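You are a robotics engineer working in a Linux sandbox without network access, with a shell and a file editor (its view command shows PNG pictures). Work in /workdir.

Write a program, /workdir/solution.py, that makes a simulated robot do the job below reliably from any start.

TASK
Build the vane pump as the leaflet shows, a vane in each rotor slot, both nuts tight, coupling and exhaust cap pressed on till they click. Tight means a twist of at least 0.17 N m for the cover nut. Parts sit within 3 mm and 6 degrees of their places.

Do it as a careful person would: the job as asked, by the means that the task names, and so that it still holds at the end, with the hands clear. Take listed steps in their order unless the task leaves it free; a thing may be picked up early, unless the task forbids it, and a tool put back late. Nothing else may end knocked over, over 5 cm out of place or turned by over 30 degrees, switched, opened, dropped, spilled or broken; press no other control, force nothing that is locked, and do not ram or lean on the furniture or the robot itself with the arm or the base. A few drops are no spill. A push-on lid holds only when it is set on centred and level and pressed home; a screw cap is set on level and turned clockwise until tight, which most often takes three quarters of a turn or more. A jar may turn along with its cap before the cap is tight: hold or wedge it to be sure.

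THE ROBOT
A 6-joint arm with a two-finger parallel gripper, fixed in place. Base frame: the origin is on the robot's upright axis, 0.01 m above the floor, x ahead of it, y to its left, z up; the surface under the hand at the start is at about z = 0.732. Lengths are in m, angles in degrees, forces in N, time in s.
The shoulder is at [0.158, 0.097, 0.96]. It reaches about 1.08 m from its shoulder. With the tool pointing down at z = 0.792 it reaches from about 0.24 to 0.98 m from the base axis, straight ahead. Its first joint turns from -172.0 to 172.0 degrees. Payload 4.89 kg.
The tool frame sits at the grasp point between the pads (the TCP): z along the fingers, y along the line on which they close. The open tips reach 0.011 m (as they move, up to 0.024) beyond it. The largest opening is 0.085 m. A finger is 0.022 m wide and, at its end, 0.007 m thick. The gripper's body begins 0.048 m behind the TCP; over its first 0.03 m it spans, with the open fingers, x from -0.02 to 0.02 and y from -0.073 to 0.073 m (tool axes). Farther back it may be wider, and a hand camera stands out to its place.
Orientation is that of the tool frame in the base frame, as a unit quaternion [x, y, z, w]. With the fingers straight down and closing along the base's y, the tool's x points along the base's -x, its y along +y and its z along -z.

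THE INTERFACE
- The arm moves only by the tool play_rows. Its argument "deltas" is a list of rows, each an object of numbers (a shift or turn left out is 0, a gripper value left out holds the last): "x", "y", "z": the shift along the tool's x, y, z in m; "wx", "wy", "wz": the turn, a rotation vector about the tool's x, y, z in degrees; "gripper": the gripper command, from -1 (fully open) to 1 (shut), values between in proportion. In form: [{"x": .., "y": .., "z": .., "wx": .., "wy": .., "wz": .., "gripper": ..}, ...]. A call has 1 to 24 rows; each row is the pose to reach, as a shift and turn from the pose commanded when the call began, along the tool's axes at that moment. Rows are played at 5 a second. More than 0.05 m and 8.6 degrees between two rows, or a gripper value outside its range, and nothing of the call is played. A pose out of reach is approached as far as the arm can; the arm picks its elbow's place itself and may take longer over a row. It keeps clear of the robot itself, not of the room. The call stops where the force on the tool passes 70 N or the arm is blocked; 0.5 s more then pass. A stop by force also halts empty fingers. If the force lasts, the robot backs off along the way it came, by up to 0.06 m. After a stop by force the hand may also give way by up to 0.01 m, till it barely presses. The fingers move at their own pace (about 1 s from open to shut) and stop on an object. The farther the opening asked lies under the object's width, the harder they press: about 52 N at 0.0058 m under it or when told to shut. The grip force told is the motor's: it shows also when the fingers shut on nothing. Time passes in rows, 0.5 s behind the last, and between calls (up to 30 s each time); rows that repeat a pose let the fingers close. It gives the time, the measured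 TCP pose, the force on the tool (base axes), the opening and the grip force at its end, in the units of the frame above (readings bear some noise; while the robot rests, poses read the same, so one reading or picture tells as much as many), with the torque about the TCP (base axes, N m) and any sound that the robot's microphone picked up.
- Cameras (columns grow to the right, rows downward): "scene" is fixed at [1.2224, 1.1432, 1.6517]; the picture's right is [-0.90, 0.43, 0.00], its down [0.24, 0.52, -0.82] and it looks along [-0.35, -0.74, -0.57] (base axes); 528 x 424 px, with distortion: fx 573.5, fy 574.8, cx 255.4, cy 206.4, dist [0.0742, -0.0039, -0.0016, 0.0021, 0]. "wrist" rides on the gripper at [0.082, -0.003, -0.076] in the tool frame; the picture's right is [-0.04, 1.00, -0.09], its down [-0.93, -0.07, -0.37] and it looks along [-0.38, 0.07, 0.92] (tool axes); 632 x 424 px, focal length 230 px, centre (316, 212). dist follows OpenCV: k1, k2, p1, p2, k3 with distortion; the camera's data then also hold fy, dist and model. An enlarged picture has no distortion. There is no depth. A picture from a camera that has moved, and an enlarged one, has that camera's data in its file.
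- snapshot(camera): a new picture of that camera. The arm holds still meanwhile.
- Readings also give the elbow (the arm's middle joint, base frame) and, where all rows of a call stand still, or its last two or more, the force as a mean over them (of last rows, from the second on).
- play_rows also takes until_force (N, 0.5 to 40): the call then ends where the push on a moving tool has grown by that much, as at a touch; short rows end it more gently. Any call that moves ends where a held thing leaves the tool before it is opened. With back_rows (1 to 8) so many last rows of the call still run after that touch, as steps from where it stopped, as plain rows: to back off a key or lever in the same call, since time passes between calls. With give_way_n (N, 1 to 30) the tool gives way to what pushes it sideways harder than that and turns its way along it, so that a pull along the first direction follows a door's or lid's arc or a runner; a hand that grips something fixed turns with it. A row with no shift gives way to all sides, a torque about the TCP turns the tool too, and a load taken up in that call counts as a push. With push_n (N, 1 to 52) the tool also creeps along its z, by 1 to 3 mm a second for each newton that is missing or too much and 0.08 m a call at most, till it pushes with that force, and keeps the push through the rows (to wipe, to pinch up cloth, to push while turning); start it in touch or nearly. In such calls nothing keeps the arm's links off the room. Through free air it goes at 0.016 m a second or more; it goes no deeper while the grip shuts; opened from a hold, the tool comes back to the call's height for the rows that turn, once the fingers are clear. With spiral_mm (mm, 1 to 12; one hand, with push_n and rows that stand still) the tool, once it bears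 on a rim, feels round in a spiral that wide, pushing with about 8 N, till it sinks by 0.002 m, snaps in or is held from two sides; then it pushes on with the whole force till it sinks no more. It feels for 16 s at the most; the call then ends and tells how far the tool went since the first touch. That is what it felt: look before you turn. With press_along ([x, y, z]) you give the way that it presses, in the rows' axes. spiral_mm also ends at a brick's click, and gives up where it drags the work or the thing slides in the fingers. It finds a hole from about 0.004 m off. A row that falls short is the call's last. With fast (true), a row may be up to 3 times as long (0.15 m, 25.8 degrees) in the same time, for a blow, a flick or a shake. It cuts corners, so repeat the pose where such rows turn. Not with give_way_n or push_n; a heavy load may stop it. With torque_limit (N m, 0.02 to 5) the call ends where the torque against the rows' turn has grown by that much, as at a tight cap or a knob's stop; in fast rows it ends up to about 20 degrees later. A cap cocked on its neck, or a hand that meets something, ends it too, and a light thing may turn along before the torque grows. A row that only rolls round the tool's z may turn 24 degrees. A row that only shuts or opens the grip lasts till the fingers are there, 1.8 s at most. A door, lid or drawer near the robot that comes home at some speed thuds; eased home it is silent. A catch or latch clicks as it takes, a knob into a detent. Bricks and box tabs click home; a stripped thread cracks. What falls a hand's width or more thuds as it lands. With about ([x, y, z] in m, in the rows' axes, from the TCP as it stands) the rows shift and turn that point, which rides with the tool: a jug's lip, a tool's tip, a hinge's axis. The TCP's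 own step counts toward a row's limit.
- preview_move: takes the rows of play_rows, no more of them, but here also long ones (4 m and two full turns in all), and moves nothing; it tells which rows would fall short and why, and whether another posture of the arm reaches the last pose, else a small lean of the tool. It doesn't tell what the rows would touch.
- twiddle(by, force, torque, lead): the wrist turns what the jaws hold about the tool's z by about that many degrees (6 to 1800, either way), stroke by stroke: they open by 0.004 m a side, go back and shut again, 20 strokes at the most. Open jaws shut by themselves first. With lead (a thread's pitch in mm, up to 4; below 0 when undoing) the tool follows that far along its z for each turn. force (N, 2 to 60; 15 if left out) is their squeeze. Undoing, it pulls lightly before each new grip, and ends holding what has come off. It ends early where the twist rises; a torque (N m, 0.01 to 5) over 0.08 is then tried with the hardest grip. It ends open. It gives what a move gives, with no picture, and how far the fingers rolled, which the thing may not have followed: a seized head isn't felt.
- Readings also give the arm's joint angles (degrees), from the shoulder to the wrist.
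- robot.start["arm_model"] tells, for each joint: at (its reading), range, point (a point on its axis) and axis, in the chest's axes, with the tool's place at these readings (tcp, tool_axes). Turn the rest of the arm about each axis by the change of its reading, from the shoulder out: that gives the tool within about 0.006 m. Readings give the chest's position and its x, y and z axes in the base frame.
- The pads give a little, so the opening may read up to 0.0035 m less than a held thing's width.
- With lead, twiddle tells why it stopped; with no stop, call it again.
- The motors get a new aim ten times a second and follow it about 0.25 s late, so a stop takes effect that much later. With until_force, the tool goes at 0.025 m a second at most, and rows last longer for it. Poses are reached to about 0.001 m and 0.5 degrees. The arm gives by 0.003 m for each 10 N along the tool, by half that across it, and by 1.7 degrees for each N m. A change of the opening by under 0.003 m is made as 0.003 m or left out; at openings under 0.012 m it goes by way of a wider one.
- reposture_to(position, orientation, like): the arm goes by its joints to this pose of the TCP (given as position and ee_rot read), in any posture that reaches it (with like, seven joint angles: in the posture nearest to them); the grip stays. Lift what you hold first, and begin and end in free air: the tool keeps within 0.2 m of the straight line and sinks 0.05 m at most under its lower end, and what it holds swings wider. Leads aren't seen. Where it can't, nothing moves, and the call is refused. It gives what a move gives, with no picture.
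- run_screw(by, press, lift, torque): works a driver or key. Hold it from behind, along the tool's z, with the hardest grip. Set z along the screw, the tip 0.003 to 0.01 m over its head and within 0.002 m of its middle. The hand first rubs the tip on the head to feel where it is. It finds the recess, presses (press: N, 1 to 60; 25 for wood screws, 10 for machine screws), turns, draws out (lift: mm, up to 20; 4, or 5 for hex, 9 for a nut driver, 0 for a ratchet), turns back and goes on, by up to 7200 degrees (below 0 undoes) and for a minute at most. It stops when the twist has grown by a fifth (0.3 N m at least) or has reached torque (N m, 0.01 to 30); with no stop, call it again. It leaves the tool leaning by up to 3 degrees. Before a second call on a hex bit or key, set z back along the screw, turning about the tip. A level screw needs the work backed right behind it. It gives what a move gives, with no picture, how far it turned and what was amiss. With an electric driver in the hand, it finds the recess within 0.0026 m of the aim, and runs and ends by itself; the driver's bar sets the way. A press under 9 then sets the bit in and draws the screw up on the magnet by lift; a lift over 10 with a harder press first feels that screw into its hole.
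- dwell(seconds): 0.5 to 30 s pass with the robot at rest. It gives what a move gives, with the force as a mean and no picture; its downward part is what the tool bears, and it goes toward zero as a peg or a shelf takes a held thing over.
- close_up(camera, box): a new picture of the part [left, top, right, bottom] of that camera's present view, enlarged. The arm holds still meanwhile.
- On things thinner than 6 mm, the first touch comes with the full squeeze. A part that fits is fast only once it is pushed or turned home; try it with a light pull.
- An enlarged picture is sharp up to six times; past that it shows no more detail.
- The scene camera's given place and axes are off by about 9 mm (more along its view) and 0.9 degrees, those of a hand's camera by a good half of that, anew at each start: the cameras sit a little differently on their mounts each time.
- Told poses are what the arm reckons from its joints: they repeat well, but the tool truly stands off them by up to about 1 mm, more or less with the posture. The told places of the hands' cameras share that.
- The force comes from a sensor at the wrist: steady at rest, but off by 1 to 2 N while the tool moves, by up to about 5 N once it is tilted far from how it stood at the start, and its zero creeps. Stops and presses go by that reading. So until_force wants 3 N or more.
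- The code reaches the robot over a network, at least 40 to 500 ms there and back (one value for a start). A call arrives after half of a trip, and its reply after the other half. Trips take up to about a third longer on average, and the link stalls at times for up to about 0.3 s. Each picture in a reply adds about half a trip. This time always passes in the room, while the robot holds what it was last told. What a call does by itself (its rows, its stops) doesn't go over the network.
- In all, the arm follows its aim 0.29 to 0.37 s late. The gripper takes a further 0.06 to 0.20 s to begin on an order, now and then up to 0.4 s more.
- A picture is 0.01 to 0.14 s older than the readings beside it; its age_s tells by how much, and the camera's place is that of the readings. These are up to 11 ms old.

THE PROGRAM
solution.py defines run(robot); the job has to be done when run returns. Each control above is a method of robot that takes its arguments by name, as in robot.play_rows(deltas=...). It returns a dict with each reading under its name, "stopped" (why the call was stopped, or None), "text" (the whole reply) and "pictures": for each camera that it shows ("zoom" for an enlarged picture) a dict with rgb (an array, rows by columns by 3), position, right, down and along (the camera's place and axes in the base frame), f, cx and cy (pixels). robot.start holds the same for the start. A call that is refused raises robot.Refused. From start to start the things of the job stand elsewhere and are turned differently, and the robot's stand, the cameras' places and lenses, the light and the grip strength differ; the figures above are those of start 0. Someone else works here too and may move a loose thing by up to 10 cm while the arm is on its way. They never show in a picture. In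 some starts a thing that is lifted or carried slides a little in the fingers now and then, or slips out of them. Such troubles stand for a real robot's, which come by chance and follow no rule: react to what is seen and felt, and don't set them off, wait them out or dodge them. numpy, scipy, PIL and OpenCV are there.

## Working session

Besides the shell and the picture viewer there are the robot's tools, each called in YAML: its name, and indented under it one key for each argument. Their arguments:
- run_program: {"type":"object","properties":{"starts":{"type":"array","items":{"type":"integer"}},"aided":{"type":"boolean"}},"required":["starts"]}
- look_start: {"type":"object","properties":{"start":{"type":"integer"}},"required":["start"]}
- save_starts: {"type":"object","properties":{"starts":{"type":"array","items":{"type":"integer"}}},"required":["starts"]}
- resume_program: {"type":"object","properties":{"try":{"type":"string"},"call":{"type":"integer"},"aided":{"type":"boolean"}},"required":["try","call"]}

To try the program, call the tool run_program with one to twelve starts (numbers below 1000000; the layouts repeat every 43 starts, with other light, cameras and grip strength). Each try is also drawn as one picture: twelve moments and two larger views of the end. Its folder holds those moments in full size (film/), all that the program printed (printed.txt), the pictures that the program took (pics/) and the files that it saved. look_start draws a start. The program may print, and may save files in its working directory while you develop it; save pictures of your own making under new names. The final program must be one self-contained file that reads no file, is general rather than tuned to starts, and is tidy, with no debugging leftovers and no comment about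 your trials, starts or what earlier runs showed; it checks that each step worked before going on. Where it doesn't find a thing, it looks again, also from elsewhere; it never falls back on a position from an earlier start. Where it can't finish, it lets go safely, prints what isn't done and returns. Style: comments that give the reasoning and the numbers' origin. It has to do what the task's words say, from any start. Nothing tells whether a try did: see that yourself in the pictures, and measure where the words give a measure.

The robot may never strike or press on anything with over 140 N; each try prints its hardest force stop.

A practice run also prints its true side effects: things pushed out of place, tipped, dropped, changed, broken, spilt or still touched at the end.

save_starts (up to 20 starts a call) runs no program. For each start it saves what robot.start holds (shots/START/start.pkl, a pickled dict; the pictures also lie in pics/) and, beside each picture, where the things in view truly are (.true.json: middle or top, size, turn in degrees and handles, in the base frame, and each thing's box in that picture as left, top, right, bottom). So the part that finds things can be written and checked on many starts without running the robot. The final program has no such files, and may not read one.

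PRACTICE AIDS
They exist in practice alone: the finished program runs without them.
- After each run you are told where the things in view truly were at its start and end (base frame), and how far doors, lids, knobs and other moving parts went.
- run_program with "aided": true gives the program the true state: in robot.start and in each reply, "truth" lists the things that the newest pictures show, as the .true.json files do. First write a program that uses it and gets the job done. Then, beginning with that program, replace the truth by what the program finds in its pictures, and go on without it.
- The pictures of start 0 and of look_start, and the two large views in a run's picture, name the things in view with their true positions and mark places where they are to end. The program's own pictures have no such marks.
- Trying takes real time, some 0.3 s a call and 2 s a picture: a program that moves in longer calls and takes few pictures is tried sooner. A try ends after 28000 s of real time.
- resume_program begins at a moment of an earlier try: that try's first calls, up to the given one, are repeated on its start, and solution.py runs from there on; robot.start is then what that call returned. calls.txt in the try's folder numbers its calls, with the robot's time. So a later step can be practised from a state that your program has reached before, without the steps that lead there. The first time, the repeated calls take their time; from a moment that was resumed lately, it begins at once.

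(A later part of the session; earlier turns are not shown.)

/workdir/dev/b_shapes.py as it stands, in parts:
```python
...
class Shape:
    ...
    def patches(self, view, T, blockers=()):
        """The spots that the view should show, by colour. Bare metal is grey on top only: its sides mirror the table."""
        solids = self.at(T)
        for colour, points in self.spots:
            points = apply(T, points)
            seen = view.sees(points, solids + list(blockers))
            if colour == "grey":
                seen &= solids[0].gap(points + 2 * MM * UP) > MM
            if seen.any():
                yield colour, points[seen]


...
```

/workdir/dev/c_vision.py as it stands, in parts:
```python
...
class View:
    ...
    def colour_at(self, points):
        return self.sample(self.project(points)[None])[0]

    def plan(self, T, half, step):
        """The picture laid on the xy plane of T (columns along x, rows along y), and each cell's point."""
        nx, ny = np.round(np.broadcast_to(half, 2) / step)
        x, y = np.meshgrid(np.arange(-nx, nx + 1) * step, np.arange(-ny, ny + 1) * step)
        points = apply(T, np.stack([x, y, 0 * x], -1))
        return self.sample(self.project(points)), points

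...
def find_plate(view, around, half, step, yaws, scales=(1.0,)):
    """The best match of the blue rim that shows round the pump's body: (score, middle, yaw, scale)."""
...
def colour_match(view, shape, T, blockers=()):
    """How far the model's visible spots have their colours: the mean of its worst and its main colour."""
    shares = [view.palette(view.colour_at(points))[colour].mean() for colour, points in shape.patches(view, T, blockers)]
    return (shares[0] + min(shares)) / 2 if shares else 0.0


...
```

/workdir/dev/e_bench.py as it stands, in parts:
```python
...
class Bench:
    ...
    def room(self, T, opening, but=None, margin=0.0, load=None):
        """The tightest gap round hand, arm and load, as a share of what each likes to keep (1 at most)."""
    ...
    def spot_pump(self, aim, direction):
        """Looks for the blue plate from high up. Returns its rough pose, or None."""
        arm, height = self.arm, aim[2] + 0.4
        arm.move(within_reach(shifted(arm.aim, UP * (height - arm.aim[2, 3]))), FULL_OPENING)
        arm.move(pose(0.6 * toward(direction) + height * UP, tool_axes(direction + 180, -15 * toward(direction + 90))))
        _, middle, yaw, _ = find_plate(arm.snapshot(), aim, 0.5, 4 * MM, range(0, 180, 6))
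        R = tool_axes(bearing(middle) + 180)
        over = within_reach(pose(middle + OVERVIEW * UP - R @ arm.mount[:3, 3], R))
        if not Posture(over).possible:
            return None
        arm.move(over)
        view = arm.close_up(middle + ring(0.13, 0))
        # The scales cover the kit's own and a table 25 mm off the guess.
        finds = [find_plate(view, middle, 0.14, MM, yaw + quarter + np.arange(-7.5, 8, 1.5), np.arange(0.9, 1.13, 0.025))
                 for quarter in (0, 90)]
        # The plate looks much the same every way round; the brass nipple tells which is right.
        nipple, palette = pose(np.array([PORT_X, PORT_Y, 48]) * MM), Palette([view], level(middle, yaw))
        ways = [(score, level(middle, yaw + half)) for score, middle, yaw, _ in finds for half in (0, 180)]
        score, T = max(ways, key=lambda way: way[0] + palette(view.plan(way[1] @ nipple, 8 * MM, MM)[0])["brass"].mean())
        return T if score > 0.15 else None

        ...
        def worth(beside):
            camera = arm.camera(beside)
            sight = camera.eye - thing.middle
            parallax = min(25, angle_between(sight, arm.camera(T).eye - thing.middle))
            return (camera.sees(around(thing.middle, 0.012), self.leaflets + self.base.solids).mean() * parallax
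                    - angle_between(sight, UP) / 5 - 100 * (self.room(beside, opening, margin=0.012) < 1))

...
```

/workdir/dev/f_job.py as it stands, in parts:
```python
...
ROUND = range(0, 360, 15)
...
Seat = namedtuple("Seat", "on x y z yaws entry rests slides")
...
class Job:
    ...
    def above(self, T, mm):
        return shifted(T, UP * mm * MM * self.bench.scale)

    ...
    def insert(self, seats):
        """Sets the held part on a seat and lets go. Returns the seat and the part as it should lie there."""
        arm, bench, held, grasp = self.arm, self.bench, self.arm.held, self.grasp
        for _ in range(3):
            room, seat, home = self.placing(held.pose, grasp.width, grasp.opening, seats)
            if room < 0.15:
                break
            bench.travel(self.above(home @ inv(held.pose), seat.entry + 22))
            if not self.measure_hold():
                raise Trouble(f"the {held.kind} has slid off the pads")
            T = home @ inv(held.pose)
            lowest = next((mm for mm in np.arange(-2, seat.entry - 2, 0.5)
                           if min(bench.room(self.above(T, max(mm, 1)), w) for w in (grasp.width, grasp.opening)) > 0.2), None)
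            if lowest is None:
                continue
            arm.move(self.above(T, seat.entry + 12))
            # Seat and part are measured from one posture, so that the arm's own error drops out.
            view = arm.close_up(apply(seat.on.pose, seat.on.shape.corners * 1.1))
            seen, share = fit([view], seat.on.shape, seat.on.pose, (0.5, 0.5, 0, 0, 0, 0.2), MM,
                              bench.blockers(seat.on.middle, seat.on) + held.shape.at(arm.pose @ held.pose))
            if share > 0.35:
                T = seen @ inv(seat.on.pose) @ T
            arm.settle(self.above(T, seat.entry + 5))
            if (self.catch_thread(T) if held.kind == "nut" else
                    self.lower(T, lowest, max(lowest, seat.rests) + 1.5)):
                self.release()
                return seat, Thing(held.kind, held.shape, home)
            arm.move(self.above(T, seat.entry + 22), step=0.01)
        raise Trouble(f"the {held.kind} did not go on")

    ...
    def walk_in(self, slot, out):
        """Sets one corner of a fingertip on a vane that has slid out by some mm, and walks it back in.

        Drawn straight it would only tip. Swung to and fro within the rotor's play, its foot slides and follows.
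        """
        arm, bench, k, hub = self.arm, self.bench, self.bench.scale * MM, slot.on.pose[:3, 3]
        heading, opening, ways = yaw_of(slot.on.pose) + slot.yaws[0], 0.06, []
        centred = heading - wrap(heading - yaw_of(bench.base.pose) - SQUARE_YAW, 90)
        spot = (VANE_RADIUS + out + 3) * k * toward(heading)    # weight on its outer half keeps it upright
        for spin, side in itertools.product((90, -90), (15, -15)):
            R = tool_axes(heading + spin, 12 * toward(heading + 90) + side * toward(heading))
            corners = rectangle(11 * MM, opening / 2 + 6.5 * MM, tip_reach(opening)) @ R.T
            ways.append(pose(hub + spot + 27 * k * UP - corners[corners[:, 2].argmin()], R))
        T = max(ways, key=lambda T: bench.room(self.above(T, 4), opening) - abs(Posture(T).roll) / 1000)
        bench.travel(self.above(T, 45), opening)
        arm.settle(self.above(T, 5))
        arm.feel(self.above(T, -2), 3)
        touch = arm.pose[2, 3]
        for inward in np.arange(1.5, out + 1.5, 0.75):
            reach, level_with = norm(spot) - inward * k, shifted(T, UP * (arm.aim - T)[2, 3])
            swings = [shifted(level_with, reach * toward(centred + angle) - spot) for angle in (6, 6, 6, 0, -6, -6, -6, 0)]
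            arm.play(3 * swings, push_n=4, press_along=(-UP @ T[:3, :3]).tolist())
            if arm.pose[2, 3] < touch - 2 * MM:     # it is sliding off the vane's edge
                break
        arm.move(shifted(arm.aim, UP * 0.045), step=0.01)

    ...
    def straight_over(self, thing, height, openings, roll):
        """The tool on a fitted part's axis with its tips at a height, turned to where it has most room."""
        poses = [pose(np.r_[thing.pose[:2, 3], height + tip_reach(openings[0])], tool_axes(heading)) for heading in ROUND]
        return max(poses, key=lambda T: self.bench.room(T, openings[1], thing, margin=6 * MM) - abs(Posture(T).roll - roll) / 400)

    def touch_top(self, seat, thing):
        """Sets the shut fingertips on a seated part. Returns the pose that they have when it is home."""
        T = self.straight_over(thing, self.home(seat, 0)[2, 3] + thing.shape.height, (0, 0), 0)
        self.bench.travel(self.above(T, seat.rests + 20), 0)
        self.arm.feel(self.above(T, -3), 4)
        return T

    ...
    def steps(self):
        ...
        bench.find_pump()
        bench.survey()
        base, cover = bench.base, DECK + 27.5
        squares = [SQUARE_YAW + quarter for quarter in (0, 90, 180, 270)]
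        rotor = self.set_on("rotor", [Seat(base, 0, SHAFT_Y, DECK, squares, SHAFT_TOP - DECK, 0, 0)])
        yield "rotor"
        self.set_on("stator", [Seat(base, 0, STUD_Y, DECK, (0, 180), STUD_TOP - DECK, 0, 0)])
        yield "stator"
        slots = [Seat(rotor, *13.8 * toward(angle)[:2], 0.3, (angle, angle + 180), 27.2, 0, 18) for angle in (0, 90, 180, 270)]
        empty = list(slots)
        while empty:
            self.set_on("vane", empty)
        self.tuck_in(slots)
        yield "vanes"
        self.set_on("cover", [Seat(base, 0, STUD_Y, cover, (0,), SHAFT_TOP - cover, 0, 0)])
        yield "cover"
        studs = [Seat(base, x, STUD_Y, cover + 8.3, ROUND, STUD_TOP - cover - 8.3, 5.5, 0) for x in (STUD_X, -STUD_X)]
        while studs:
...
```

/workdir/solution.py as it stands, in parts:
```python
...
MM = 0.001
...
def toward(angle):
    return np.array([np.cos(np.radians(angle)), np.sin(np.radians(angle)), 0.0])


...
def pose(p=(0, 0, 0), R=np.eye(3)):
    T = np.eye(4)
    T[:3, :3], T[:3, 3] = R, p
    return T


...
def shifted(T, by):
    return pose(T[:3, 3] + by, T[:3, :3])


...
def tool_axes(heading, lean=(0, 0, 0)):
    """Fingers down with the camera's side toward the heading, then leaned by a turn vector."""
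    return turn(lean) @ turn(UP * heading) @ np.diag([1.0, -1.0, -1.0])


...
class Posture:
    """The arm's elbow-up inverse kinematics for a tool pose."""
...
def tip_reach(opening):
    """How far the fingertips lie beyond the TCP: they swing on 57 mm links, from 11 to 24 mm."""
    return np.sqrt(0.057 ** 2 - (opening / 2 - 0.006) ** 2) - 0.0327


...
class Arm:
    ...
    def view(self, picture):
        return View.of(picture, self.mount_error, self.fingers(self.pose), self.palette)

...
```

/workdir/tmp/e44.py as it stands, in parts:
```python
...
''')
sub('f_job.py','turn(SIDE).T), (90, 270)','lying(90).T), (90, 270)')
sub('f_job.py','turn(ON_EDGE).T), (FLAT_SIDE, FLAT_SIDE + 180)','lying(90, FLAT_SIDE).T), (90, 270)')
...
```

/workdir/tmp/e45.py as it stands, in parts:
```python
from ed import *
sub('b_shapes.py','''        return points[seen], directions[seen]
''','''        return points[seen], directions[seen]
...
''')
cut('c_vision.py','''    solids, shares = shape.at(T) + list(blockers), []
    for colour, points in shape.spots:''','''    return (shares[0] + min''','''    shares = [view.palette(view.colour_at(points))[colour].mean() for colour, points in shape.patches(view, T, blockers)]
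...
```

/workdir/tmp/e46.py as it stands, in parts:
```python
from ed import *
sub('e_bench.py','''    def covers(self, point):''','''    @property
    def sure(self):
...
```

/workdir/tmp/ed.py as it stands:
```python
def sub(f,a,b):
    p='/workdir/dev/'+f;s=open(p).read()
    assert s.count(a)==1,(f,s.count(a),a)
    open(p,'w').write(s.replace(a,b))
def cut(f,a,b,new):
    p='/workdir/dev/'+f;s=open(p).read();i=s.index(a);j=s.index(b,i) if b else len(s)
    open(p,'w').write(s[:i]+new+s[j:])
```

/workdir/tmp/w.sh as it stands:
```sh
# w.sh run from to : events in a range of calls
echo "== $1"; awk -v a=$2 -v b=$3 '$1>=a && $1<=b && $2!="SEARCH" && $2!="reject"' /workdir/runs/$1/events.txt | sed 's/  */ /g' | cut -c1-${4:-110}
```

View /workdir/tmp/m.png

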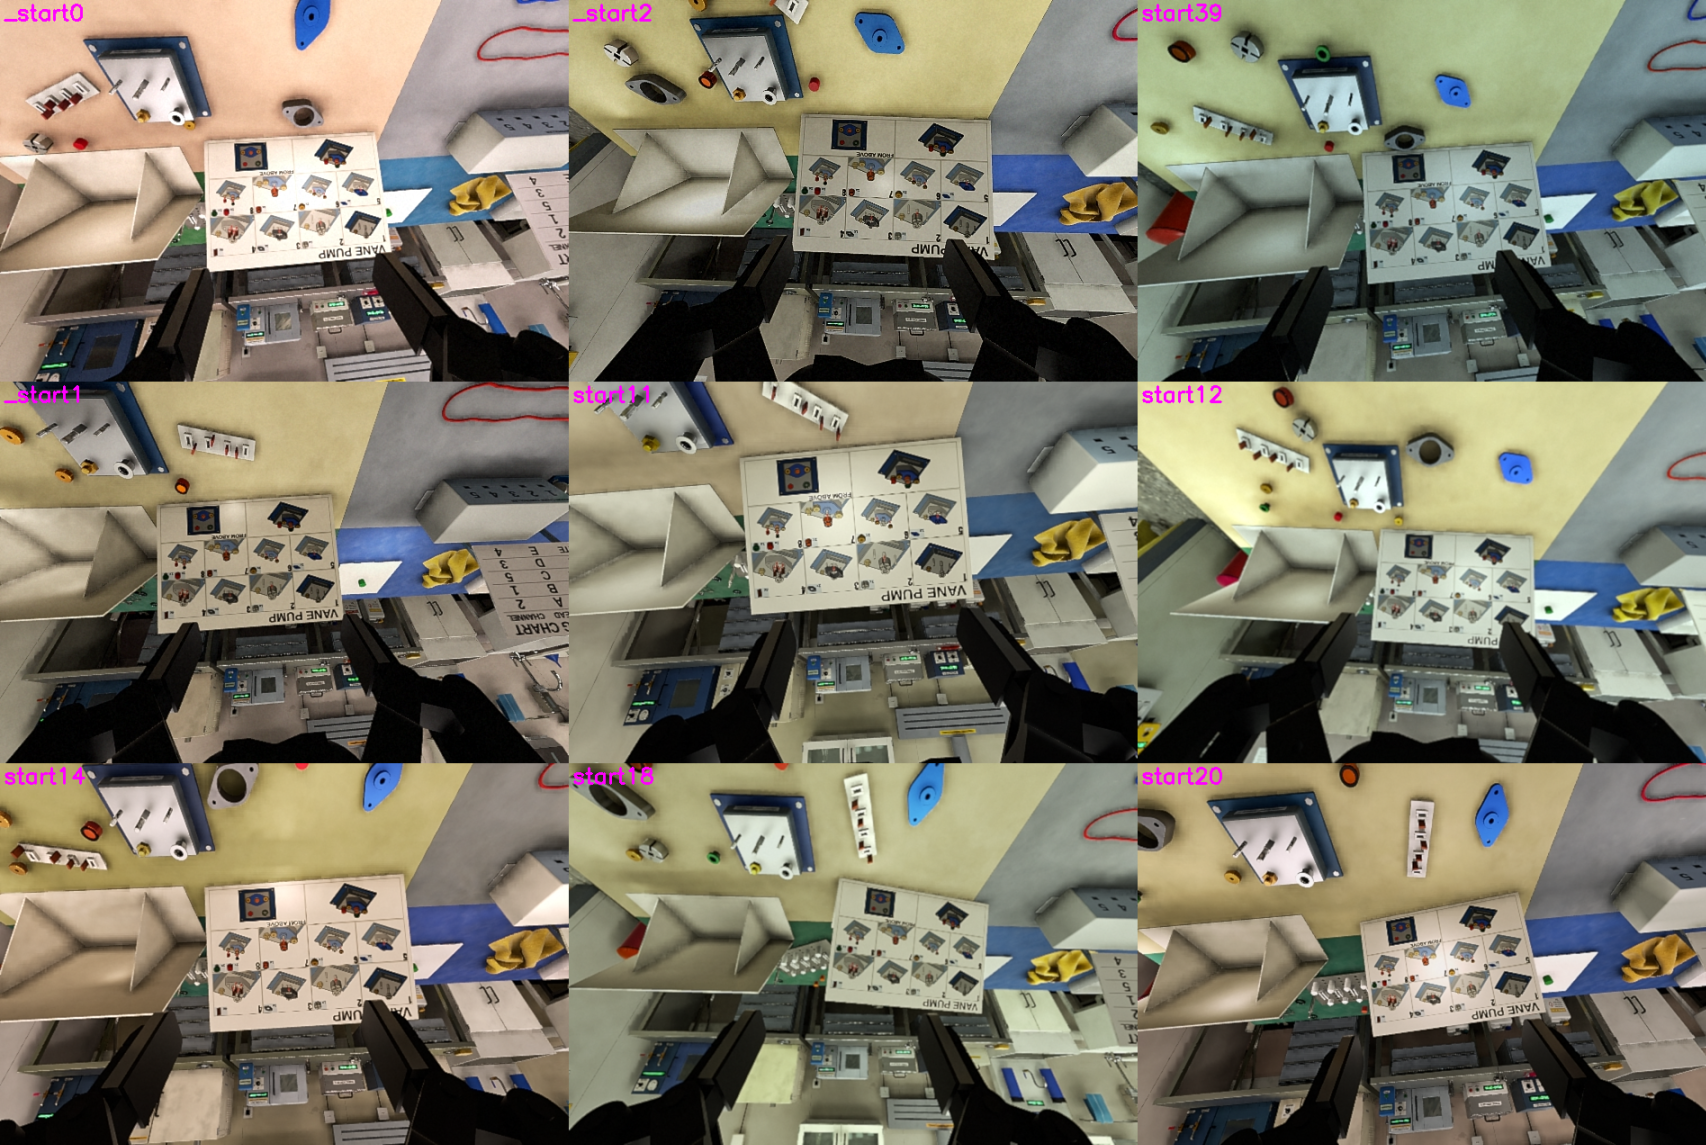

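```bash
cd /workdir && cat > tmp/e47.py <<'E'
from ed import *
sub('b_shapes.py','''        """The spots that the view should show, by colour. Bare metal is grey on top only: its sides mirror the table."""
''','''        """The spots that the view should show, by colour. Metal is grey on top only: its sides mirror the table."""
''')
sub('c_vision.py','''    shares = [view.palette(view.colour_at(points))[colour].mean() for colour, points in shape.patches(view, T, blockers)]
''','''    shares = [view.palette(view.colour_at(spots))[colour].mean() for colour, spots in shape.patches(view, T, blockers)]
''')
sub('e_bench.py','''        # The scales cover the kit's own and a table 25 mm off the guess.
        finds = [find_plate(view, middle, 0.14, MM, yaw + quarter + np.arange(-7.5, 8, 1.5), np.arange(0.9, 1.13, 0.025))
                 for quarter in (0, 90)]
''','''        # The scales cover the kit's own and a table 25 mm off the guess.
        yaws, scales = yaw + np.arange(-7.5, 8, 1.5), np.arange(0.9, 1.13, 0.025)
        finds = [find_plate(view, middle, 0.14, MM, yaws + quarter, scales) for quarter in (0, 90)]
''')
sub('e_bench.py','''        score, T = max(ways, key=lambda way: way[0] + palette(view.plan(way[1] @ nipple, 8 * MM, MM)[0])["brass"].mean())
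''','''        votes = [score + palette(view.plan(T @ nipple, 8 * MM, MM)[0])["brass"].mean() for score, T in ways]
        score, T = ways[np.argmax(votes)]
''')
sub('f_job.py','''        arm, bench, held, grasp = self.arm, self.bench, self.arm.held, self.grasp
        for _ in range(3):''','''        def fingers_fit(mm):
            return all(bench.room(self.above(T, max(mm, 1)), width) > 0.2 for width in (grasp.width, grasp.opening))

        arm, bench, held, grasp = self.arm, self.bench, self.arm.held, self.grasp
        for _ in range(3):''')
sub('f_job.py','''            lowest = next((mm for mm in np.arange(-2, seat.entry - 2, 0.5)
                           if min(bench.room(self.above(T, max(mm, 1)), w) for w in (grasp.width, grasp.opening)) > 0.2), None)
''','''            lowest = next(filter(fingers_fit, np.arange(-2, seat.entry - 2, 0.5)), None)
''')
sub('f_job.py','''            swings = [shifted(level_with, reach * toward(centred + angle) - spot) for angle in (6, 6, 6, 0, -6, -6, -6, 0)]
''','''            swings = [shifted(level_with, reach * toward(centred + angle) - spot)
                      for angle in (6, 6, 6, 0, -6, -6, -6, 0)]
''')
cut('f_job.py','''        poses = [pose(np.r_[thing.pose[:2, 3], height + tip_reach''','''
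    def touch_top''','''        def worth(T):
            return self.bench.room(T, openings[1], thing, margin=6 * MM) - abs(Posture(T).roll - roll) / 400

        p = np.r_[thing.pose[:2, 3], height + tip_reach(openings[0])]
        return max((pose(p, tool_axes(heading)) for heading in ROUND), key=worth)
''')
sub('f_job.py','''        slots = [Seat(rotor, *13.8 * toward(angle)[:2], 0.3, (angle, angle + 180), 27.2, 0, 18) for angle in (0, 90, 180, 270)]
''','''        # At 13.8 mm from the shaft a vane clears both the slot's root and the bore's near side.
        slots = [Seat(rotor, *13.8 * toward(angle)[:2], 0.3, (angle, angle + 180), 27.2, 0, 18)
                 for angle in (0, 90, 180, 270)]
''')
E
cd tmp && python e47.py && cd .. && awk 'length>120{print FILENAME":"FNR": "$0}' dev/[a-f]_*.py; cat dev/[a-f]_*.py dev/x_dbg.py dev/x_e5.py > solution.py; python -c "import solution"
```

```text
(no output)
```

run_program:
  starts: [88,97,104,109,115,123]
  aided: true

```text
start 88: the program ran to its end; ended at 1598 s after 1017 calls; force stops 0; side effects: none; picture: runs/041_start88/film.png
truly, at the start (base frame, m): slotted rotor middle [0.54, -0.064, 0.764], turned -12.0 degrees; iron stator middle [0.597, -0.108, 0.764], turned 22.0 degrees; pump cover middle [0.888, 0.284, 0.759], turned -167.0 degrees; pump vane middle [0.662, 0.206, 0.772], turned -164.0 degrees; pump vane middle [0.67, 0.228, 0.772], turned -175.0 degrees; pump vane middle [0.705, 0.206, 0.772], turned 170.0 degrees; pump vane middle [0.729, 0.209, 0.772], turned 177.0 degrees; inlet strainer middle [0.442, -0.016, 0.762], turned 114.0 degrees; cover nut middle [0.636, 0.123, 0.76], turned -146.0 degrees; cover nut middle [0.582, 0.105, 0.76], turned -113.0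 degrees; drive coupling middle [0.677, -0.009, 0.762], turned -36.0 degrees; exhaust cap middle [0.849, 0.132, 0.761], turned 172.0 degrees; vane holder middle [0.701, 0.217, 0.759], turned 1.0 degrees
truly, at the end (base frame, m): 
vane:tries@215 vane2 vane:tries@405 vane:tries@533 nut2 nut2 strainer1 strainer:the strainer slipped out of the fingers@706 cap:tries@838 coupling3 rotor1 cover:the cover slipped out of the fingers@976 stator1
Stopped: test over.
Not fitted: rotor, stator, vanes, cover, nut, nut, coupling, cap, strainer.
real 1286 cpu 225

start 97: the program ran to its end; ended at 2131 s after 1122 calls; force stops 1, the hardest at 70 N; side effects: none; picture: runs/041_start97/film.png
truly, at the start (base frame, m): slotted rotor middle [0.566, -0.341, 0.764], turned -24.0 degrees; iron stator middle [0.688, -0.239, 0.764], turned 134.0 degrees; pump cover middle [0.713, 0.261, 0.758], turned -146.0 degrees; pump vane middle [0.874, 0.208, 0.771], turned 58.0 degrees; pump vane middle [0.851, 0.184, 0.771], turned -121.0 degrees; pump vane middle [0.824, 0.163, 0.771], turned -149.0 degrees; pump vane middle [0.795, 0.124, 0.771], turned 52.0 degrees; inlet strainer middle [0.715, 0.093, 0.761], turned 97.0 degrees; cover nut middle [0.567, -0.114, 0.76], turned -38.0 degrees; cover nut middle [0.603, -0.018, 0.76], turned 71.0 degrees; drive coupling middle [0.647, -0.433, 0.762], turned 93.0 degrees; exhaust cap middle [0.584, -0.222, 0.76], turned 26.0 degrees
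truly, at the end (base frame, m): 
vane:tries@184 vane2 vane:tries@353 vane:tries@527 nut3 nut2 strainer2 cap3 coupling2 rotor1 cover1 stator2
Stopped: test over.
Not fitted: rotor, stator, vanes, cover, nut, nut, coupling, cap, strainer.
real 1582 cpu 263

start 104: the program ran to its end; ended at 1619 s after 1057 calls; force stops 0; side effects: pump vane was dropped, not set down; picture: runs/041_start104/film.png
truly, at the start (base frame, m): slotted rotor middle [0.678, -0.202, 0.759], turned -82.0 degrees; iron stator middle [0.616, -0.128, 0.759], turned -166.0 degrees; pump cover middle [1.004, 0.261, 0.754], turned -56.0 degrees; pump vane middle [0.925, 0.168, 0.767], turned 159.0 degrees; pump vane middle [0.952, 0.155, 0.767], turned 158.0 degrees; pump vane middle [0.985, 0.127, 0.767], turned 154.0 degrees; pump vane middle [1.019, 0.119, 0.767], turned -28.0 degrees; inlet strainer middle [0.775, -0.126, 0.757], turned -46.0 degrees; cover nut middle [0.844, 0.251, 0.755], turned -119.0 degrees; cover nut middle [0.647, -0.248, 0.755], turned 158.0 degrees; drive coupling middle [0.642, -0.033, 0.757], turned 22.0 degrees; exhaust cap middle [0.803, 0.126, 0.756], turned 22.0 degrees
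truly, at the end (base frame, m): slotted rotor middle [0.504, -0.107, 0.759], turned -82.0 degrees; iron stator middle [0.659, -0.098, 0.759], turned -169.0 degrees; pump cover middle [0.677, 0.029, 0.754], turned -65.0 degrees; pump vane middle [0.707, 0.084, 0.759], turned 77.0 degrees; pump vane middle [0.643, -0.201, 0.747], turned 60.0 degrees; pump vane middle [0.501, -0.221, 0.759], turned 154.0 degrees; pump vane middle [0.568, -0.321, 0.747], turned 55.0 degrees; inlet strainer middle [0.743, -0.129, 0.757], turned -40.0 degrees; cover nut middle [0.824, 0.194, 0.755], turned -144.0 degrees; cover nut middle [0.637, -0.306, 0.757], turned -61.0 degrees; drive coupling middle [0.606, -0.011, 0.757], turned 122.0 degrees; exhaust cap middle [0.765, 0.138, 0.756], turned 38.0 degrees; vane holder middle [0.961, 0.155, 0.754], turned -33.0 degrees
vane4 vane3 vane:tries@361 vane:tries@486 nut:notfound@588 nut2 strainer2 cap4 coupling4 rotor1 cover1 stator1
Stopped: test over.
Not fitted: rotor, stator, vanes, cover, nut, nut, coupling, cap, strainer.
real 1345 cpu 254

start 109: the program ran to its end; ended at 1762 s after 1135 calls; force stops 2, the hardest at 70 N; side effects: none; picture: runs/041_start109/film.png
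truly, at the start (base frame, m): slotted rotor middle [0.789, -0.084, 0.765], turned -122.0 degrees; iron stator middle [1.049, 0.19, 0.766], turned 149.0 degrees; pump cover middle [0.992, 0.389, 0.76], turned -146.0 degrees; pump vane middle [0.787, 0.086, 0.773], turned 67.0 degrees; pump vane middle [0.765, 0.054, 0.773], turned 62.0 degrees; pump vane middle [0.747, 0.015, 0.773], turned 52.0 degrees; pump vane middle [0.74, -0.007, 0.773], turned 69.0 degrees; inlet strainer middle [1.024, 0.281, 0.763], turned 157.0 degrees; cover nut middle [0.611, -0.074, 0.762], turned 26.0 degrees; cover nut middle [0.651, 0.068, 0.762], turned -114.0 degrees; drive coupling middle [0.708, -0.117, 0.764], turned 130.0 degrees; exhaust cap middle [0.849, 0.014, 0.762], turned -5.0 degrees; vane holder middle [0.76, 0.055, 0.76], turned -114.0 degrees; leaflet middle [0.943, -0.221, 0.875], turned 48.0 degrees
truly, at the end (base frame, m): slotted rotor middle [0.796, -0.09, 0.765], turned -133.0 degrees; iron stator middle [1.043, 0.182, 0.766], turned 149.0 degrees; pump cover middle [0.993, 0.388, 0.76], turned -146.0 degrees; pump vane middle [0.653, 0.008, 0.754], turned 31.0 degrees; pump vane middle [0.731, -0.193, 0.765], turned 126.0 degrees; pump vane middle [0.687, 0.048, 0.754], turned 159.0 degrees; pump vane middle [0.742, -0.024, 0.754], turned -124.0 degrees; inlet strainer middle [0.794, 0.179, 0.763], turned 105.0 degrees; cover nut middle [0.58, -0.031, 0.762], turned 173.0 degrees; cover nut middle [0.666, -0.052, 0.762], turned 162.0 degrees; drive coupling middle [0.713, -0.123, 0.764], turned 75.0 degrees; exhaust cap middle [0.865, -0.043, 0.762], turned -56.0 degrees; vane holder middle [0.76, 0.055, 0.76], turned -114.0 degrees
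there is no free place to put the cover down
there is no free place to put the stator down
vane2 vane:tries@264 vane:tries@426 vane:tries@576 nut3 nut2 strainer3 cap2 coupling3 rotor1 cover:there is no free place to put the cover down@1096 stator1 stator:there is no free place to put the stator down@1127
Stopped: test over.
Not fitted: rotor, stator, vanes, cover, nut, nut, coupling, cap, strainer.
real 1447 cpu 268

start 115: the program ran to its end; ended at 2051 s after 1373 calls; force stops 0; side effects: pump nut on the floor; picture: runs/041_start115/film.png
truly, at the start (base frame, m): slotted rotor middle [0.731, -0.204, 0.752], turned -97.0 degrees; iron stator middle [0.586, -0.293, 0.752], turned -160.0 degrees; pump cover middle [0.729, 0.124, 0.747], turned 90.0 degrees; pump vane middle [0.924, 0.132, 0.759], turned 132.0 degrees; pump vane middle [0.914, 0.149, 0.759], turned -51.0 degrees; pump vane middle [0.908, 0.177, 0.759], turned -45.0 degrees; pump vane middle [0.868, 0.186, 0.759], turned -59.0 degrees; inlet strainer middle [0.675, 0.025, 0.75], turned 54.0 degrees; cover nut middle [0.551, -0.058, 0.748], turned 0.0 degrees; cover nut middle [0.56, 0.007, 0.748], turned 117.0 degrees; drive coupling middle [0.651, 0.093, 0.75], turned -79.0 degrees; exhaust cap middle [0.613, -0.054, 0.749], turned 145.0 degrees; leaflet middle [0.751, -0.407, 0.869], turned 39.0 degrees
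truly, at the end (base frame, m): slotted rotor middle [0.487, -0.367, 0.752], turned 145.0 degrees; iron stator middle [0.624, -0.154, 0.752], turned -155.0 degrees; pump cover middle [0.721, 0.107, 0.747], turned 91.0 degrees; pump vane middle [0.724, 0.003, 0.746], turned 129.0 degrees; pump vane middle [0.914, 0.149, 0.759], turned -51.0 degrees; pump vane middle [0.623, -0.154, 0.741], turned 58.0 degrees; pump vane middle [0.493, -0.156, 0.741], turned -156.0 degrees; inlet strainer middle [0.424, -0.289, 0.75], turned -121.0 degrees; cover nut middle [0.545, -0.088, 0.75], turned -119.0 degrees; drive coupling middle [0.655, -0.257, 0.75], turned 36.0 degrees; exhaust cap middle [0.626, 0.003, 0.749], turned 26.0 degrees; vane holder middle [0.903, 0.162, 0.747], turned 129.0 degrees
vane:tries@206 vane:tries@358 vane:tries@519 vane:tries@663 nut:notfound@741 nut:notfound@895 strainer2 cap3 coupling2 rotor2 cover1 stator1
Stopped: test over.
Not fitted: rotor, stator, vanes, cover, nut, nut, coupling, cap, strainer.
real 1837 cpu 398

start 123: the program ran to its end; ended at 2153 s after 1293 calls; force stops 0; side effects: none; picture: runs/041_start123/film.png
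truly, at the start (base frame, m): slotted rotor middle [0.519, -0.187, 0.762], turned 46.0 degrees; iron stator middle [0.746, 0.088, 0.762], turned -26.0 degrees; pump cover middle [0.946, 0.234, 0.756], turned 17.0 degrees; pump vane middle [0.611, -0.223, 0.77], turned 33.0 degrees; pump vane middle [0.596, -0.233, 0.77], turned -144.0 degrees; pump vane middle [0.581, -0.254, 0.77], turned 32.0 degrees; pump vane middle [0.555, -0.279, 0.77], turned -140.0 degrees; inlet strainer middle [0.573, -0.131, 0.759], turned 62.0 degrees; cover nut middle [0.907, 0.021, 0.758], turned 67.0 degrees; cover nut middle [0.494, -0.309, 0.758], turned 66.0 degrees; drive coupling middle [0.727, -0.173, 0.76], turned -94.0 degrees; exhaust cap middle [0.843, 0.078, 0.758], turned -153.0 degrees
truly, at the end (base frame, m): slotted rotor middle [0.582, -0.18, 0.762], turned 19.0 degrees; iron stator middle [0.747, 0.037, 0.766], turned -46.0 degrees; pump cover middle [0.871, 0.066, 0.756], turned 18.0 degrees; pump vane middle [0.612, -0.153, 0.762], turned 61.0 degrees; pump vane middle [0.596, -0.233, 0.77], turned -141.0 degrees; pump vane middle [0.655, -0.172, 0.75], turned 143.0 degrees; pump vane middle [0.658, -0.115, 0.762], turned -136.0 degrees; inlet strainer middle [0.495, -0.099, 0.758], turned 37.0 degrees; cover nut middle [0.891, 0.136, 0.758], turned -21.0 degrees; cover nut middle [0.699, -0.132, 0.758], turned 65.0 degrees; drive coupling middle [0.665, -0.336, 0.761], turned -142.0 degrees; exhaust cap middle [0.948, 0.089, 0.759], turned -125.0 degrees
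there is no free place to put the stator down
vane2 vane:tries@283 vane:tries@456 vane:tries@596 nut3 nut3 strainer:notfound@864 cap:tries@1037 coupling:notfound@1158 rotor1 cover1 stator1 stator:there is no free place to put the stator down@1286
Stopped: test over.
Not fitted: rotor, stator, vanes, cover, nut, nut, coupling, cap, strainer.
real 1731 cpu 306
```

```bash
cd /workdir; sh tmp/w.sh 041_start88 55 216 120; sh tmp/w.sh 041_start97 55 185 120
```

```text
== 041_start88
55 admit coupling 0.77 [107. 25. 12.] err[-0.2 0.5 0.5] yaw0 tilt0/0
56 admit vane 0.65 [ -29. -140. 21.] err[-0.2 -0.4 0.2] yaw2 tilt0/0
60 admit strainer 0.66 [ 283. -131. 11.] err[-0.1 0.2 -0. ] yaw-0 tilt0/0
60 survey missing {} leaflets 2 spots 661 [-260. -160.] [480. 440.]
64 measure vane 0.58 [-0.3 -0.6 -0. ] err[ 0. -1. 0.2] yaw1 tilt0/0
72 ! pick ['stopped in row 5: the held thing left the tool; the commanded pose is now the measured one']
72 RAISE pick the vane slipped out of the fingers
75 admit vane 0.59 [-80. -97. 21.] err[-0.1 -0.1 0.2] yaw2 tilt0/0
76 admit vane 0.74 [ -60. -111. 21.] err[ 0. -0.4 0.2] yaw4 tilt0/0
77 admit vane 0.73 [ -51. -151. 21.] err[0.1 0. 0.2] yaw1 tilt0/0
78 admit vane 0.64 [ -29. -140. 21.] err[-0.3 -0.4 0.2] yaw-1 tilt0/0
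82 measure vane 0.58 [ 0.1 -0.5 -0. ] err[ 0.1 -0.9 0.2] yaw2 tilt0/0
90 picked vane cost 1.03 lean 0 direct True w 4.00 H [ 0.1 0. 23.1]
92 DROP vane [ -57. -116. 67.]
95 admit vane 0.57 [-80. -96. 21.] err[ 0.2 -0.2 0.2] yaw2 tilt0/0
96 admit vane 0.71 [ -51. -151. 21.] err[ 0.4 -0.1 0.2] yaw1 tilt0/0
97 admit vane 0.70 [-121. -160. 2.] err[-0.2 -0.3 0.9] yaw-87 tilt90/90
98 admit vane 0.57 [ -29. -140. 21.] err[ 0. -0.5 0.2] yaw-0 tilt0/0
102 measure vane 0.76 [-0.1 0.2 -0. ] err[-0.3 -0.2 0.9] yaw-87 tilt90/90
111 RAISE pick the fingers did not close on the vane
114 admit vane 0.75 [-118. -161. 2.] err[-0.3 -0.4 0.9] yaw90 tilt90/90
115 admit vane 0.67 [-80. -97. 21.] err[0.1 0.1 0.2] yaw4 tilt0/0
116 admit vane 0.61 [ -51. -151. 21.] err[ 0.2 -0. 0.2] yaw-1 tilt0/0
120 measure vane 0.73 [ 0.2 -0.1 0. ] err[-0.1 -0.5 0.9] yaw-90 tilt90/90
128 picked vane cost 9.89 lean 0 direct False w 11.50 H [-2.9 0.1 23. ]
129 hold [0. 0. 0.] [0. 0. 0.] err[ 0.1 -0.2 0.9] yaw-85 tilt90/90
133 put_down [-180. -160. 3.]
136 admit vane 0.77 [-180. -160. 2.] err[-0.3 -0.1 0.9] yaw84 tilt90/90
140 measure vane 0.80 [ 0.1 -0. 0. ] err[-0.2 -0.1 0.9] yaw84 tilt90/90
147 picked vane cost 9.90 lean 0 direct False w 11.50 H [-2.1 -0.1 22.9]
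148 hold [0. 0. 0.] [0. 0. 0.] err[ 0.6 -0.2 1.1] yaw65 tilt90/90
152 put_down [-180. -160. 3.]
155 admit vane 0.74 [-180. -160. 2.] err[-0.2 -0.1 0.9] yaw31 tilt90/90
159 measure vane 0.79 [0. 0.1 0. ] err[-0.2 -0. 0.9] yaw31 tilt90/90
168 RAISE pick the fingers did not close on the vane
171 admit vane 0.75 [-174. -162. 2.] err[ 0. -0.5 0.9] yaw-90 tilt90/90
175 measure vane 0.88 [0.1 0.1 0. ] err[ 0.1 -0.4 0.9] yaw-90 tilt90/90
182 RAISE pick the fingers did not close on the vane
185 admit vane 0.69 [-252. -168. 2.] err[-0.3 -0.7 0.9] yaw90 tilt90/90
189 measure vane 0.91 [-0.1 0.2 -0. ] err[-0.4 -0.5 0.9] yaw90 tilt90/90
195 RAISE pick the fingers did not close on the vane
198 admit vane 0.72 [-257. -166. 2.] err[ 0.6 -0.6 0.9] yaw76 tilt90/90
202 measure vane 0.90 [-0.1 0.1 0. ] err[ 0.5 -0.5 0.9] yaw76 tilt90/90
210 picked vane cost 9.94 lean 1 direct False w 11.50 H [-2.7 -0. 23. ]
211 hold [0. 0. 0.] [0. 0. 0.] err[0.5 0.3 0.8] yaw82 tilt90/90
215 put_down [-180. -160. 3.]
215 FAILED vane tries
== 041_start97
60 admit cap 0.77 [ 176. -179. 10.] err[0.6 0.6 0.8] yaw0 tilt0/0
63 admit vane 0.55 [-255. 41. 21.] err[-0.7 -1.5 0.8] yaw23 tilt0/0
68 admit rotor 0.80 [ 297. -184. 14.] err[-0.1 -0.4 0.2] yaw0 tilt0/0
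69 admit coupling 0.70 [380. -94. 12.] err[-0. -0.9 0.2] yaw-0 tilt0/0
69 survey missing {} leaflets 2 spots 556 [-440. -180.] [460. 120.]
73 measure vane 0.63 [ 0.9 0.9 -0. ] err[ 0.3 -0.7 0.8] yaw3 tilt0/0
81 picked vane cost 0.95 lean 0 direct True w 3.50 H [-0.7 -0. 22.3]
83 DROP vane [-255. 42. 94.]
86 admit vane 0.55 [-260. 40. 13.] err[-0.4 -0.4 -1.5] yaw4 tilt90/113
87 admit vane 0.40 [-190. -8. 21.] err[ 0. -0.3 0.8] yaw-3 tilt0/0
89 admit vane 0.58 [-282. 61. 21.] err[-0.1 -0.5 0.8] yaw3 tilt0/0
90 admit vane 0.43 [-232. 17. 21.] err[ 0.2 -0.5 0.8] yaw3 tilt0/0
90 RAISE pick the fingers have no room round the vane
93 admit vane 0.44 [-260. 41. 13.] err[-0.2 -0.4 -1.5] yaw4 tilt90/113
94 admit vane 0.41 [-190. -8. 21.] err[ 0.2 -0.4 0.8] yaw-3 tilt0/0
96 admit vane 0.57 [-282. 62. 21.] err[ 0.2 -0.6 0.8] yaw4 tilt0/0
97 admit vane 0.47 [-232. 17. 21.] err[ 0.3 -0.6 0.8] yaw2 tilt0/0
97 RAISE pick the fingers have no room round the vane
100 admit vane 0.42 [-259. 41. 10.] err[ 0.4 -1. -4.7] yaw5 tilt90/113
101 admit vane 0.41 [-193. -9. 22.] err[-0.5 3.2 1.9] yaw-2 tilt16/0
103 admit vane 0.59 [-282. 62. 21.] err[ 0.4 -0.6 0.8] yaw4 tilt0/0
104 admit vane 0.45 [-232. 17. 21.] err[ 0.5 -0.6 0.8] yaw2 tilt0/0
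108 measure vane 0.77 [-1.9 0.1 3. ] err[-1.5 -0.9 -1.7] yaw-2 tilt77/113
114 picked vane cost 9.20 lean 42 direct False w 11.50 H [ 7.7 -0. 22.1]
115 hold [0. 0. 0.] [0. 0. 0.] err[-0.9 -1.7 1. ] yaw-0 tilt0/170
119 put_down [-440. -160. 3.]
123 admit vane 0.47 [-453. -152. 5.] err[-0.4 0.1 3.8] yaw0 tilt90/90
127 measure vane 0.76 [ 0.3 0.6 -0.9] err[-0.2 0.8 2.9] yaw-0 tilt90/90
134 ! pick ['stopped in row 1: the held thing left the tool; the commanded pose is now the measured one']
136 RAISE pick the fingers did not close on the vane
139 admit vane 0.49 [-447. -156. 5.] err[-0.6 -0.8 3.8] yaw80 tilt90/90
143 measure vane 0.72 [ 0.1 0.3 -0.9] err[-0.6 -0.4 2.9] yaw80 tilt90/90
148 picked vane cost 11.37 lean 0 direct False w 26.70 H [ 4.2 -0. 20. ]
149 hold [0. 0. 0.] [0. 0. 0.] err[ 0.7 -0.2 2. ] yaw-21 tilt90/90
153 put_down [-440. -160. 3.]
156 admit vane 0.48 [-440. -161. 5.] err[-0.9 0.5 3.8] yaw-17 tilt90/90
160 measure vane 0.68 [ 0.7 -0.2 -0.9] err[-0.2 0.2 2.9] yaw-17 tilt90/90
165 picked vane cost 11.37 lean 0 direct False w 26.70 H [ 4.7 -0. 20.3]
166 hold [0. 0. 0.] [0. 0. 0.] err[0.8 0. 2.7] yaw-1 tilt90/90
170 put_down [-440. -160. 3.]
173 admit vane 0.48 [-440. -161. 5.] err[-0.9 0.5 3.8] yaw-2 tilt90/90
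177 measure vane 0.68 [ 0.4 -0.1 -1. ] err[-0.5 0.4 2.9] yaw-2 tilt90/90
182 picked vane cost 11.37 lean 0 direct False w 26.70 H [ 4.6 -0. 20.3]
183 hold [0. 0. 0.] [0. 0. 0.] err[0.7 0.8 3.2] yaw-33 tilt90/90
184 ! put_down ['stopped in row 3: the held thing left the tool; the commanded pose is now the measured one']
184 RAISE put_down the vane slipped out of the fingers
184 FAILED vane tries
```

```bash
cd /workdir
for a in "109 1060 1135" "123 1255 1290" "123 770 800" "123 865 1040" "88 707 840"; do set -- $a; sh tmp/w.sh 041_start$1 $2 $3 110 | grep -v -E "admit (vane|holder|rotor|nut)| hold " | head -24; done
```

```text
== 041_start109
1061 DROP rotor [202. 44. 81.]
1072 measure rotor 0.83 [-1.7 0.4 -2. ] err[-0.7 -0.7 0.9] yaw0 tilt0/0
1077 picked rotor cost 0.79 lean 0 direct True w 38.50 H [-0.3 -0. 15.2]
1083 put_down [240. 60. 3.]
1091 measure cover 0.76 [0.2 0.5 0. ] err[ 0.4 -1.1 0.5] yaw-0 tilt0/0
1096 picked cover cost 7.69 lean 28 direct False w 55.90 H [ 6.5 -0. 14.8]
1096 RAISE put_down there is no free place to put the cover down
1096 FAILED cover there is no free place to put the cover down
1096 RAISE put_down there is no free place to put the cover down
1105 measure stator 0.94 [ 0.1 0.2 -0. ] err[-0.5 -0.7 0. ] yaw-0 tilt0/0
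1111 picked stator cost 4.03 lean 20 direct True w 55.90 H [-8.2 0. 18.3]
1113 DROP stator [-132. 64. 60.]
1116 admit cover 0.91 [-249. -111. 8.] err[-0.1 -0. 0.5] yaw-0 tilt0/0
1117 admit stator 0.93 [-131. 67. 14.] err[-0.5 -1.3 0. ] yaw0 tilt0/0
1122 measure stator 0.85 [ 0.2 0.2 -0. ] err[-0.2 -1. 0. ] yaw0 tilt0/0
1127 picked stator cost 4.36 lean 20 direct True w 55.90 H [ 5.7 0. 22.9]
1127 RAISE put_down there is no free place to put the stator down
1127 FAILED stator there is no free place to put the stator down
1127 RAISE put_down there is no free place to put the stator down
== 041_start123
1259 measure stator 0.92 [-0.2 -0. -0. ] err[-0.7 -0.2 -0.5] yaw-0 tilt0/0
1264 picked stator cost 0.78 lean 0 direct True w 56.50 H [-0.1 0. 13.3]
1266 DROP stator [ -39. -110. 93.]
1269 admit stator 0.59 [ -25. -115. 14.] err[ 0.6 -1.3 -4.5] yaw1 tilt0/5
1281 measure stator 0.48 [-1.4 2.1 4.4] err[-0.8 0.8 -0. ] yaw1 tilt0/5
1286 picked stator cost 0.78 lean 0 direct True w 56.50 H [ 0. -0. 13.]
1286 RAISE put_down there is no free place to put the stator down
1286 FAILED stator there is no free place to put the stator down
1286 RAISE put_down there is no free place to put the stator down
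== 041_start123
771 put_down [-200. -100. 3.]
776 admit cap 0.73 [-127. -87. 10.] err[ 0. 0.6 -0.1] yaw0 tilt0/0
780 measure nut 0.86 [-0. -0.2 0. ] err[-0.4 0.1 -0.6] yaw0 tilt0/0
788 picked nut cost 1.27 lean 0 direct True w 23.90 H [ 0.4 0. 20.8]
794 put_down [-200. -100. 3.]
798 admit cap 0.68 [-126. -87. 10.] err[ 0. 0.1 -0.1] yaw-0 tilt0/0
== 041_start123
868 measure cap 0.71 [-0.7 -0.2 0. ] err[-0.7 -0.2 -0.1] yaw0 tilt0/0
876 picked cap cost 0.88 lean 0 direct True w 21.20 H [ 0.3 0. 18.1]
878 DROP cap [-125. -88. 50.]
881 admit cap 0.63 [-112. -39. 12.] err[-0.3 -1.3 1.9] yaw-0 tilt14/180
887 measure cap 0.78 [ 0.4 1.8 -2. ] err[ 0.1 0.5 -0.1] yaw0 tilt180/180
896 picked cap cost 6.44 lean 35 direct False w 21.20 H [-1.1 0. 20.7]
903 put_down [-140. -60. 3.]
907 admit cap 0.62 [-140. -61. 11.] err[ 0. 0.2 -0.4] yaw-0 tilt92/90
914 measure cap 0.72 [ 0.2 0.7 -0.3] err[ 0.2 0.9 -0.8] yaw0 tilt90/90
923 picked cap cost 10.10 lean 3 direct False w 21.20 H [ 1.9 -0. 22.4]
929 put_down [-140. -60. 3.]
932 admit cap 0.64 [-139. -60. 11.] err[-0.8 0.2 -0.4] yaw0 tilt92/90
939 measure cap 0.72 [ 0.6 0.7 -0.4] err[-0.3 0.9 -0.8] yaw-0 tilt90/90
948 picked cap cost 9.91 lean 0 direct False w 21.20 H [ 2. 0. 22.]
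954 put_down [-140. -60. 3.]
957 admit cap 0.63 [-140. -60. 11.] err[-0.2 0.1 -0.4] yaw0 tilt92/90
964 measure cap 0.72 [ 0.6 1. -0.4] err[ 0.4 1.1 -0.8] yaw0 tilt90/90
971 picked cap cost 9.93 lean 0 direct False w 21.20 H [ 2.2 0. 22.3]
977 put_down [-140. -60. 3.]
980 admit cap 0.60 [-143. -58. 11.] err[-0.8 0.9 -0.5] yaw-0 tilt92/90
988 measure cap 0.72 [ 0.5 0.2 -0.3] err[-0.3 1.1 -0.8] yaw0 tilt90/90
994 picked cap cost 10.05 lean 2 direct False w 20.80 H [ 1.6 0.1 23.1]
1000 put_down [-140. -60. 3.]
== 041_start88
711 measure cap 0.68 [-0.3 -0.9 0. ] 
718 picked cap cost 0.88 lean 0 direct True w 20.90 H [ 0.1 0. 17.9]
720 DROP cap [-114. 41. 65.]
723 admit cap 0.38 [-161. -7. 11.] 
730 measure cap 0.36 [-4.4 2.7 -0.4] 
738 RAISE pick the fingers met something on the way down to the cap
741 admit cap 0.49 [-160. -6. 11.] 
751 measure cap 0.40 [-1. 1.4 -0.2] 
757 picked cap cost 8.98 lean 48 direct False w 20.50 H [-1.8 -0. 23.2]
764 put_down [-160. 0. 3.]
768 admit cap 0.41 [-161. 3. 11.] 
777 measure cap 0.37 [-2. 4.1 -0.4] 
785 RAISE pick the fingers met something on the way down to the cap
788 admit cap 0.43 [-160. 3. 11.] 
798 RAISE measure the cap is not where it was seen
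801 admit cap 0.42 [-160. 3. 11.] 
810 RAISE measure the cap is not where it was seen
813 admit cap 0.40 [-160. 3. 11.] 
821 RAISE measure the cap is not where it was seen
824 admit cap 0.42 [-160. 3. 11.] 
833 measure cap 0.32 [-1.8 4.8 -0.4] 
838 RAISE pick the fingers met something on the way down to the cap
838 FAILED cap tries
```

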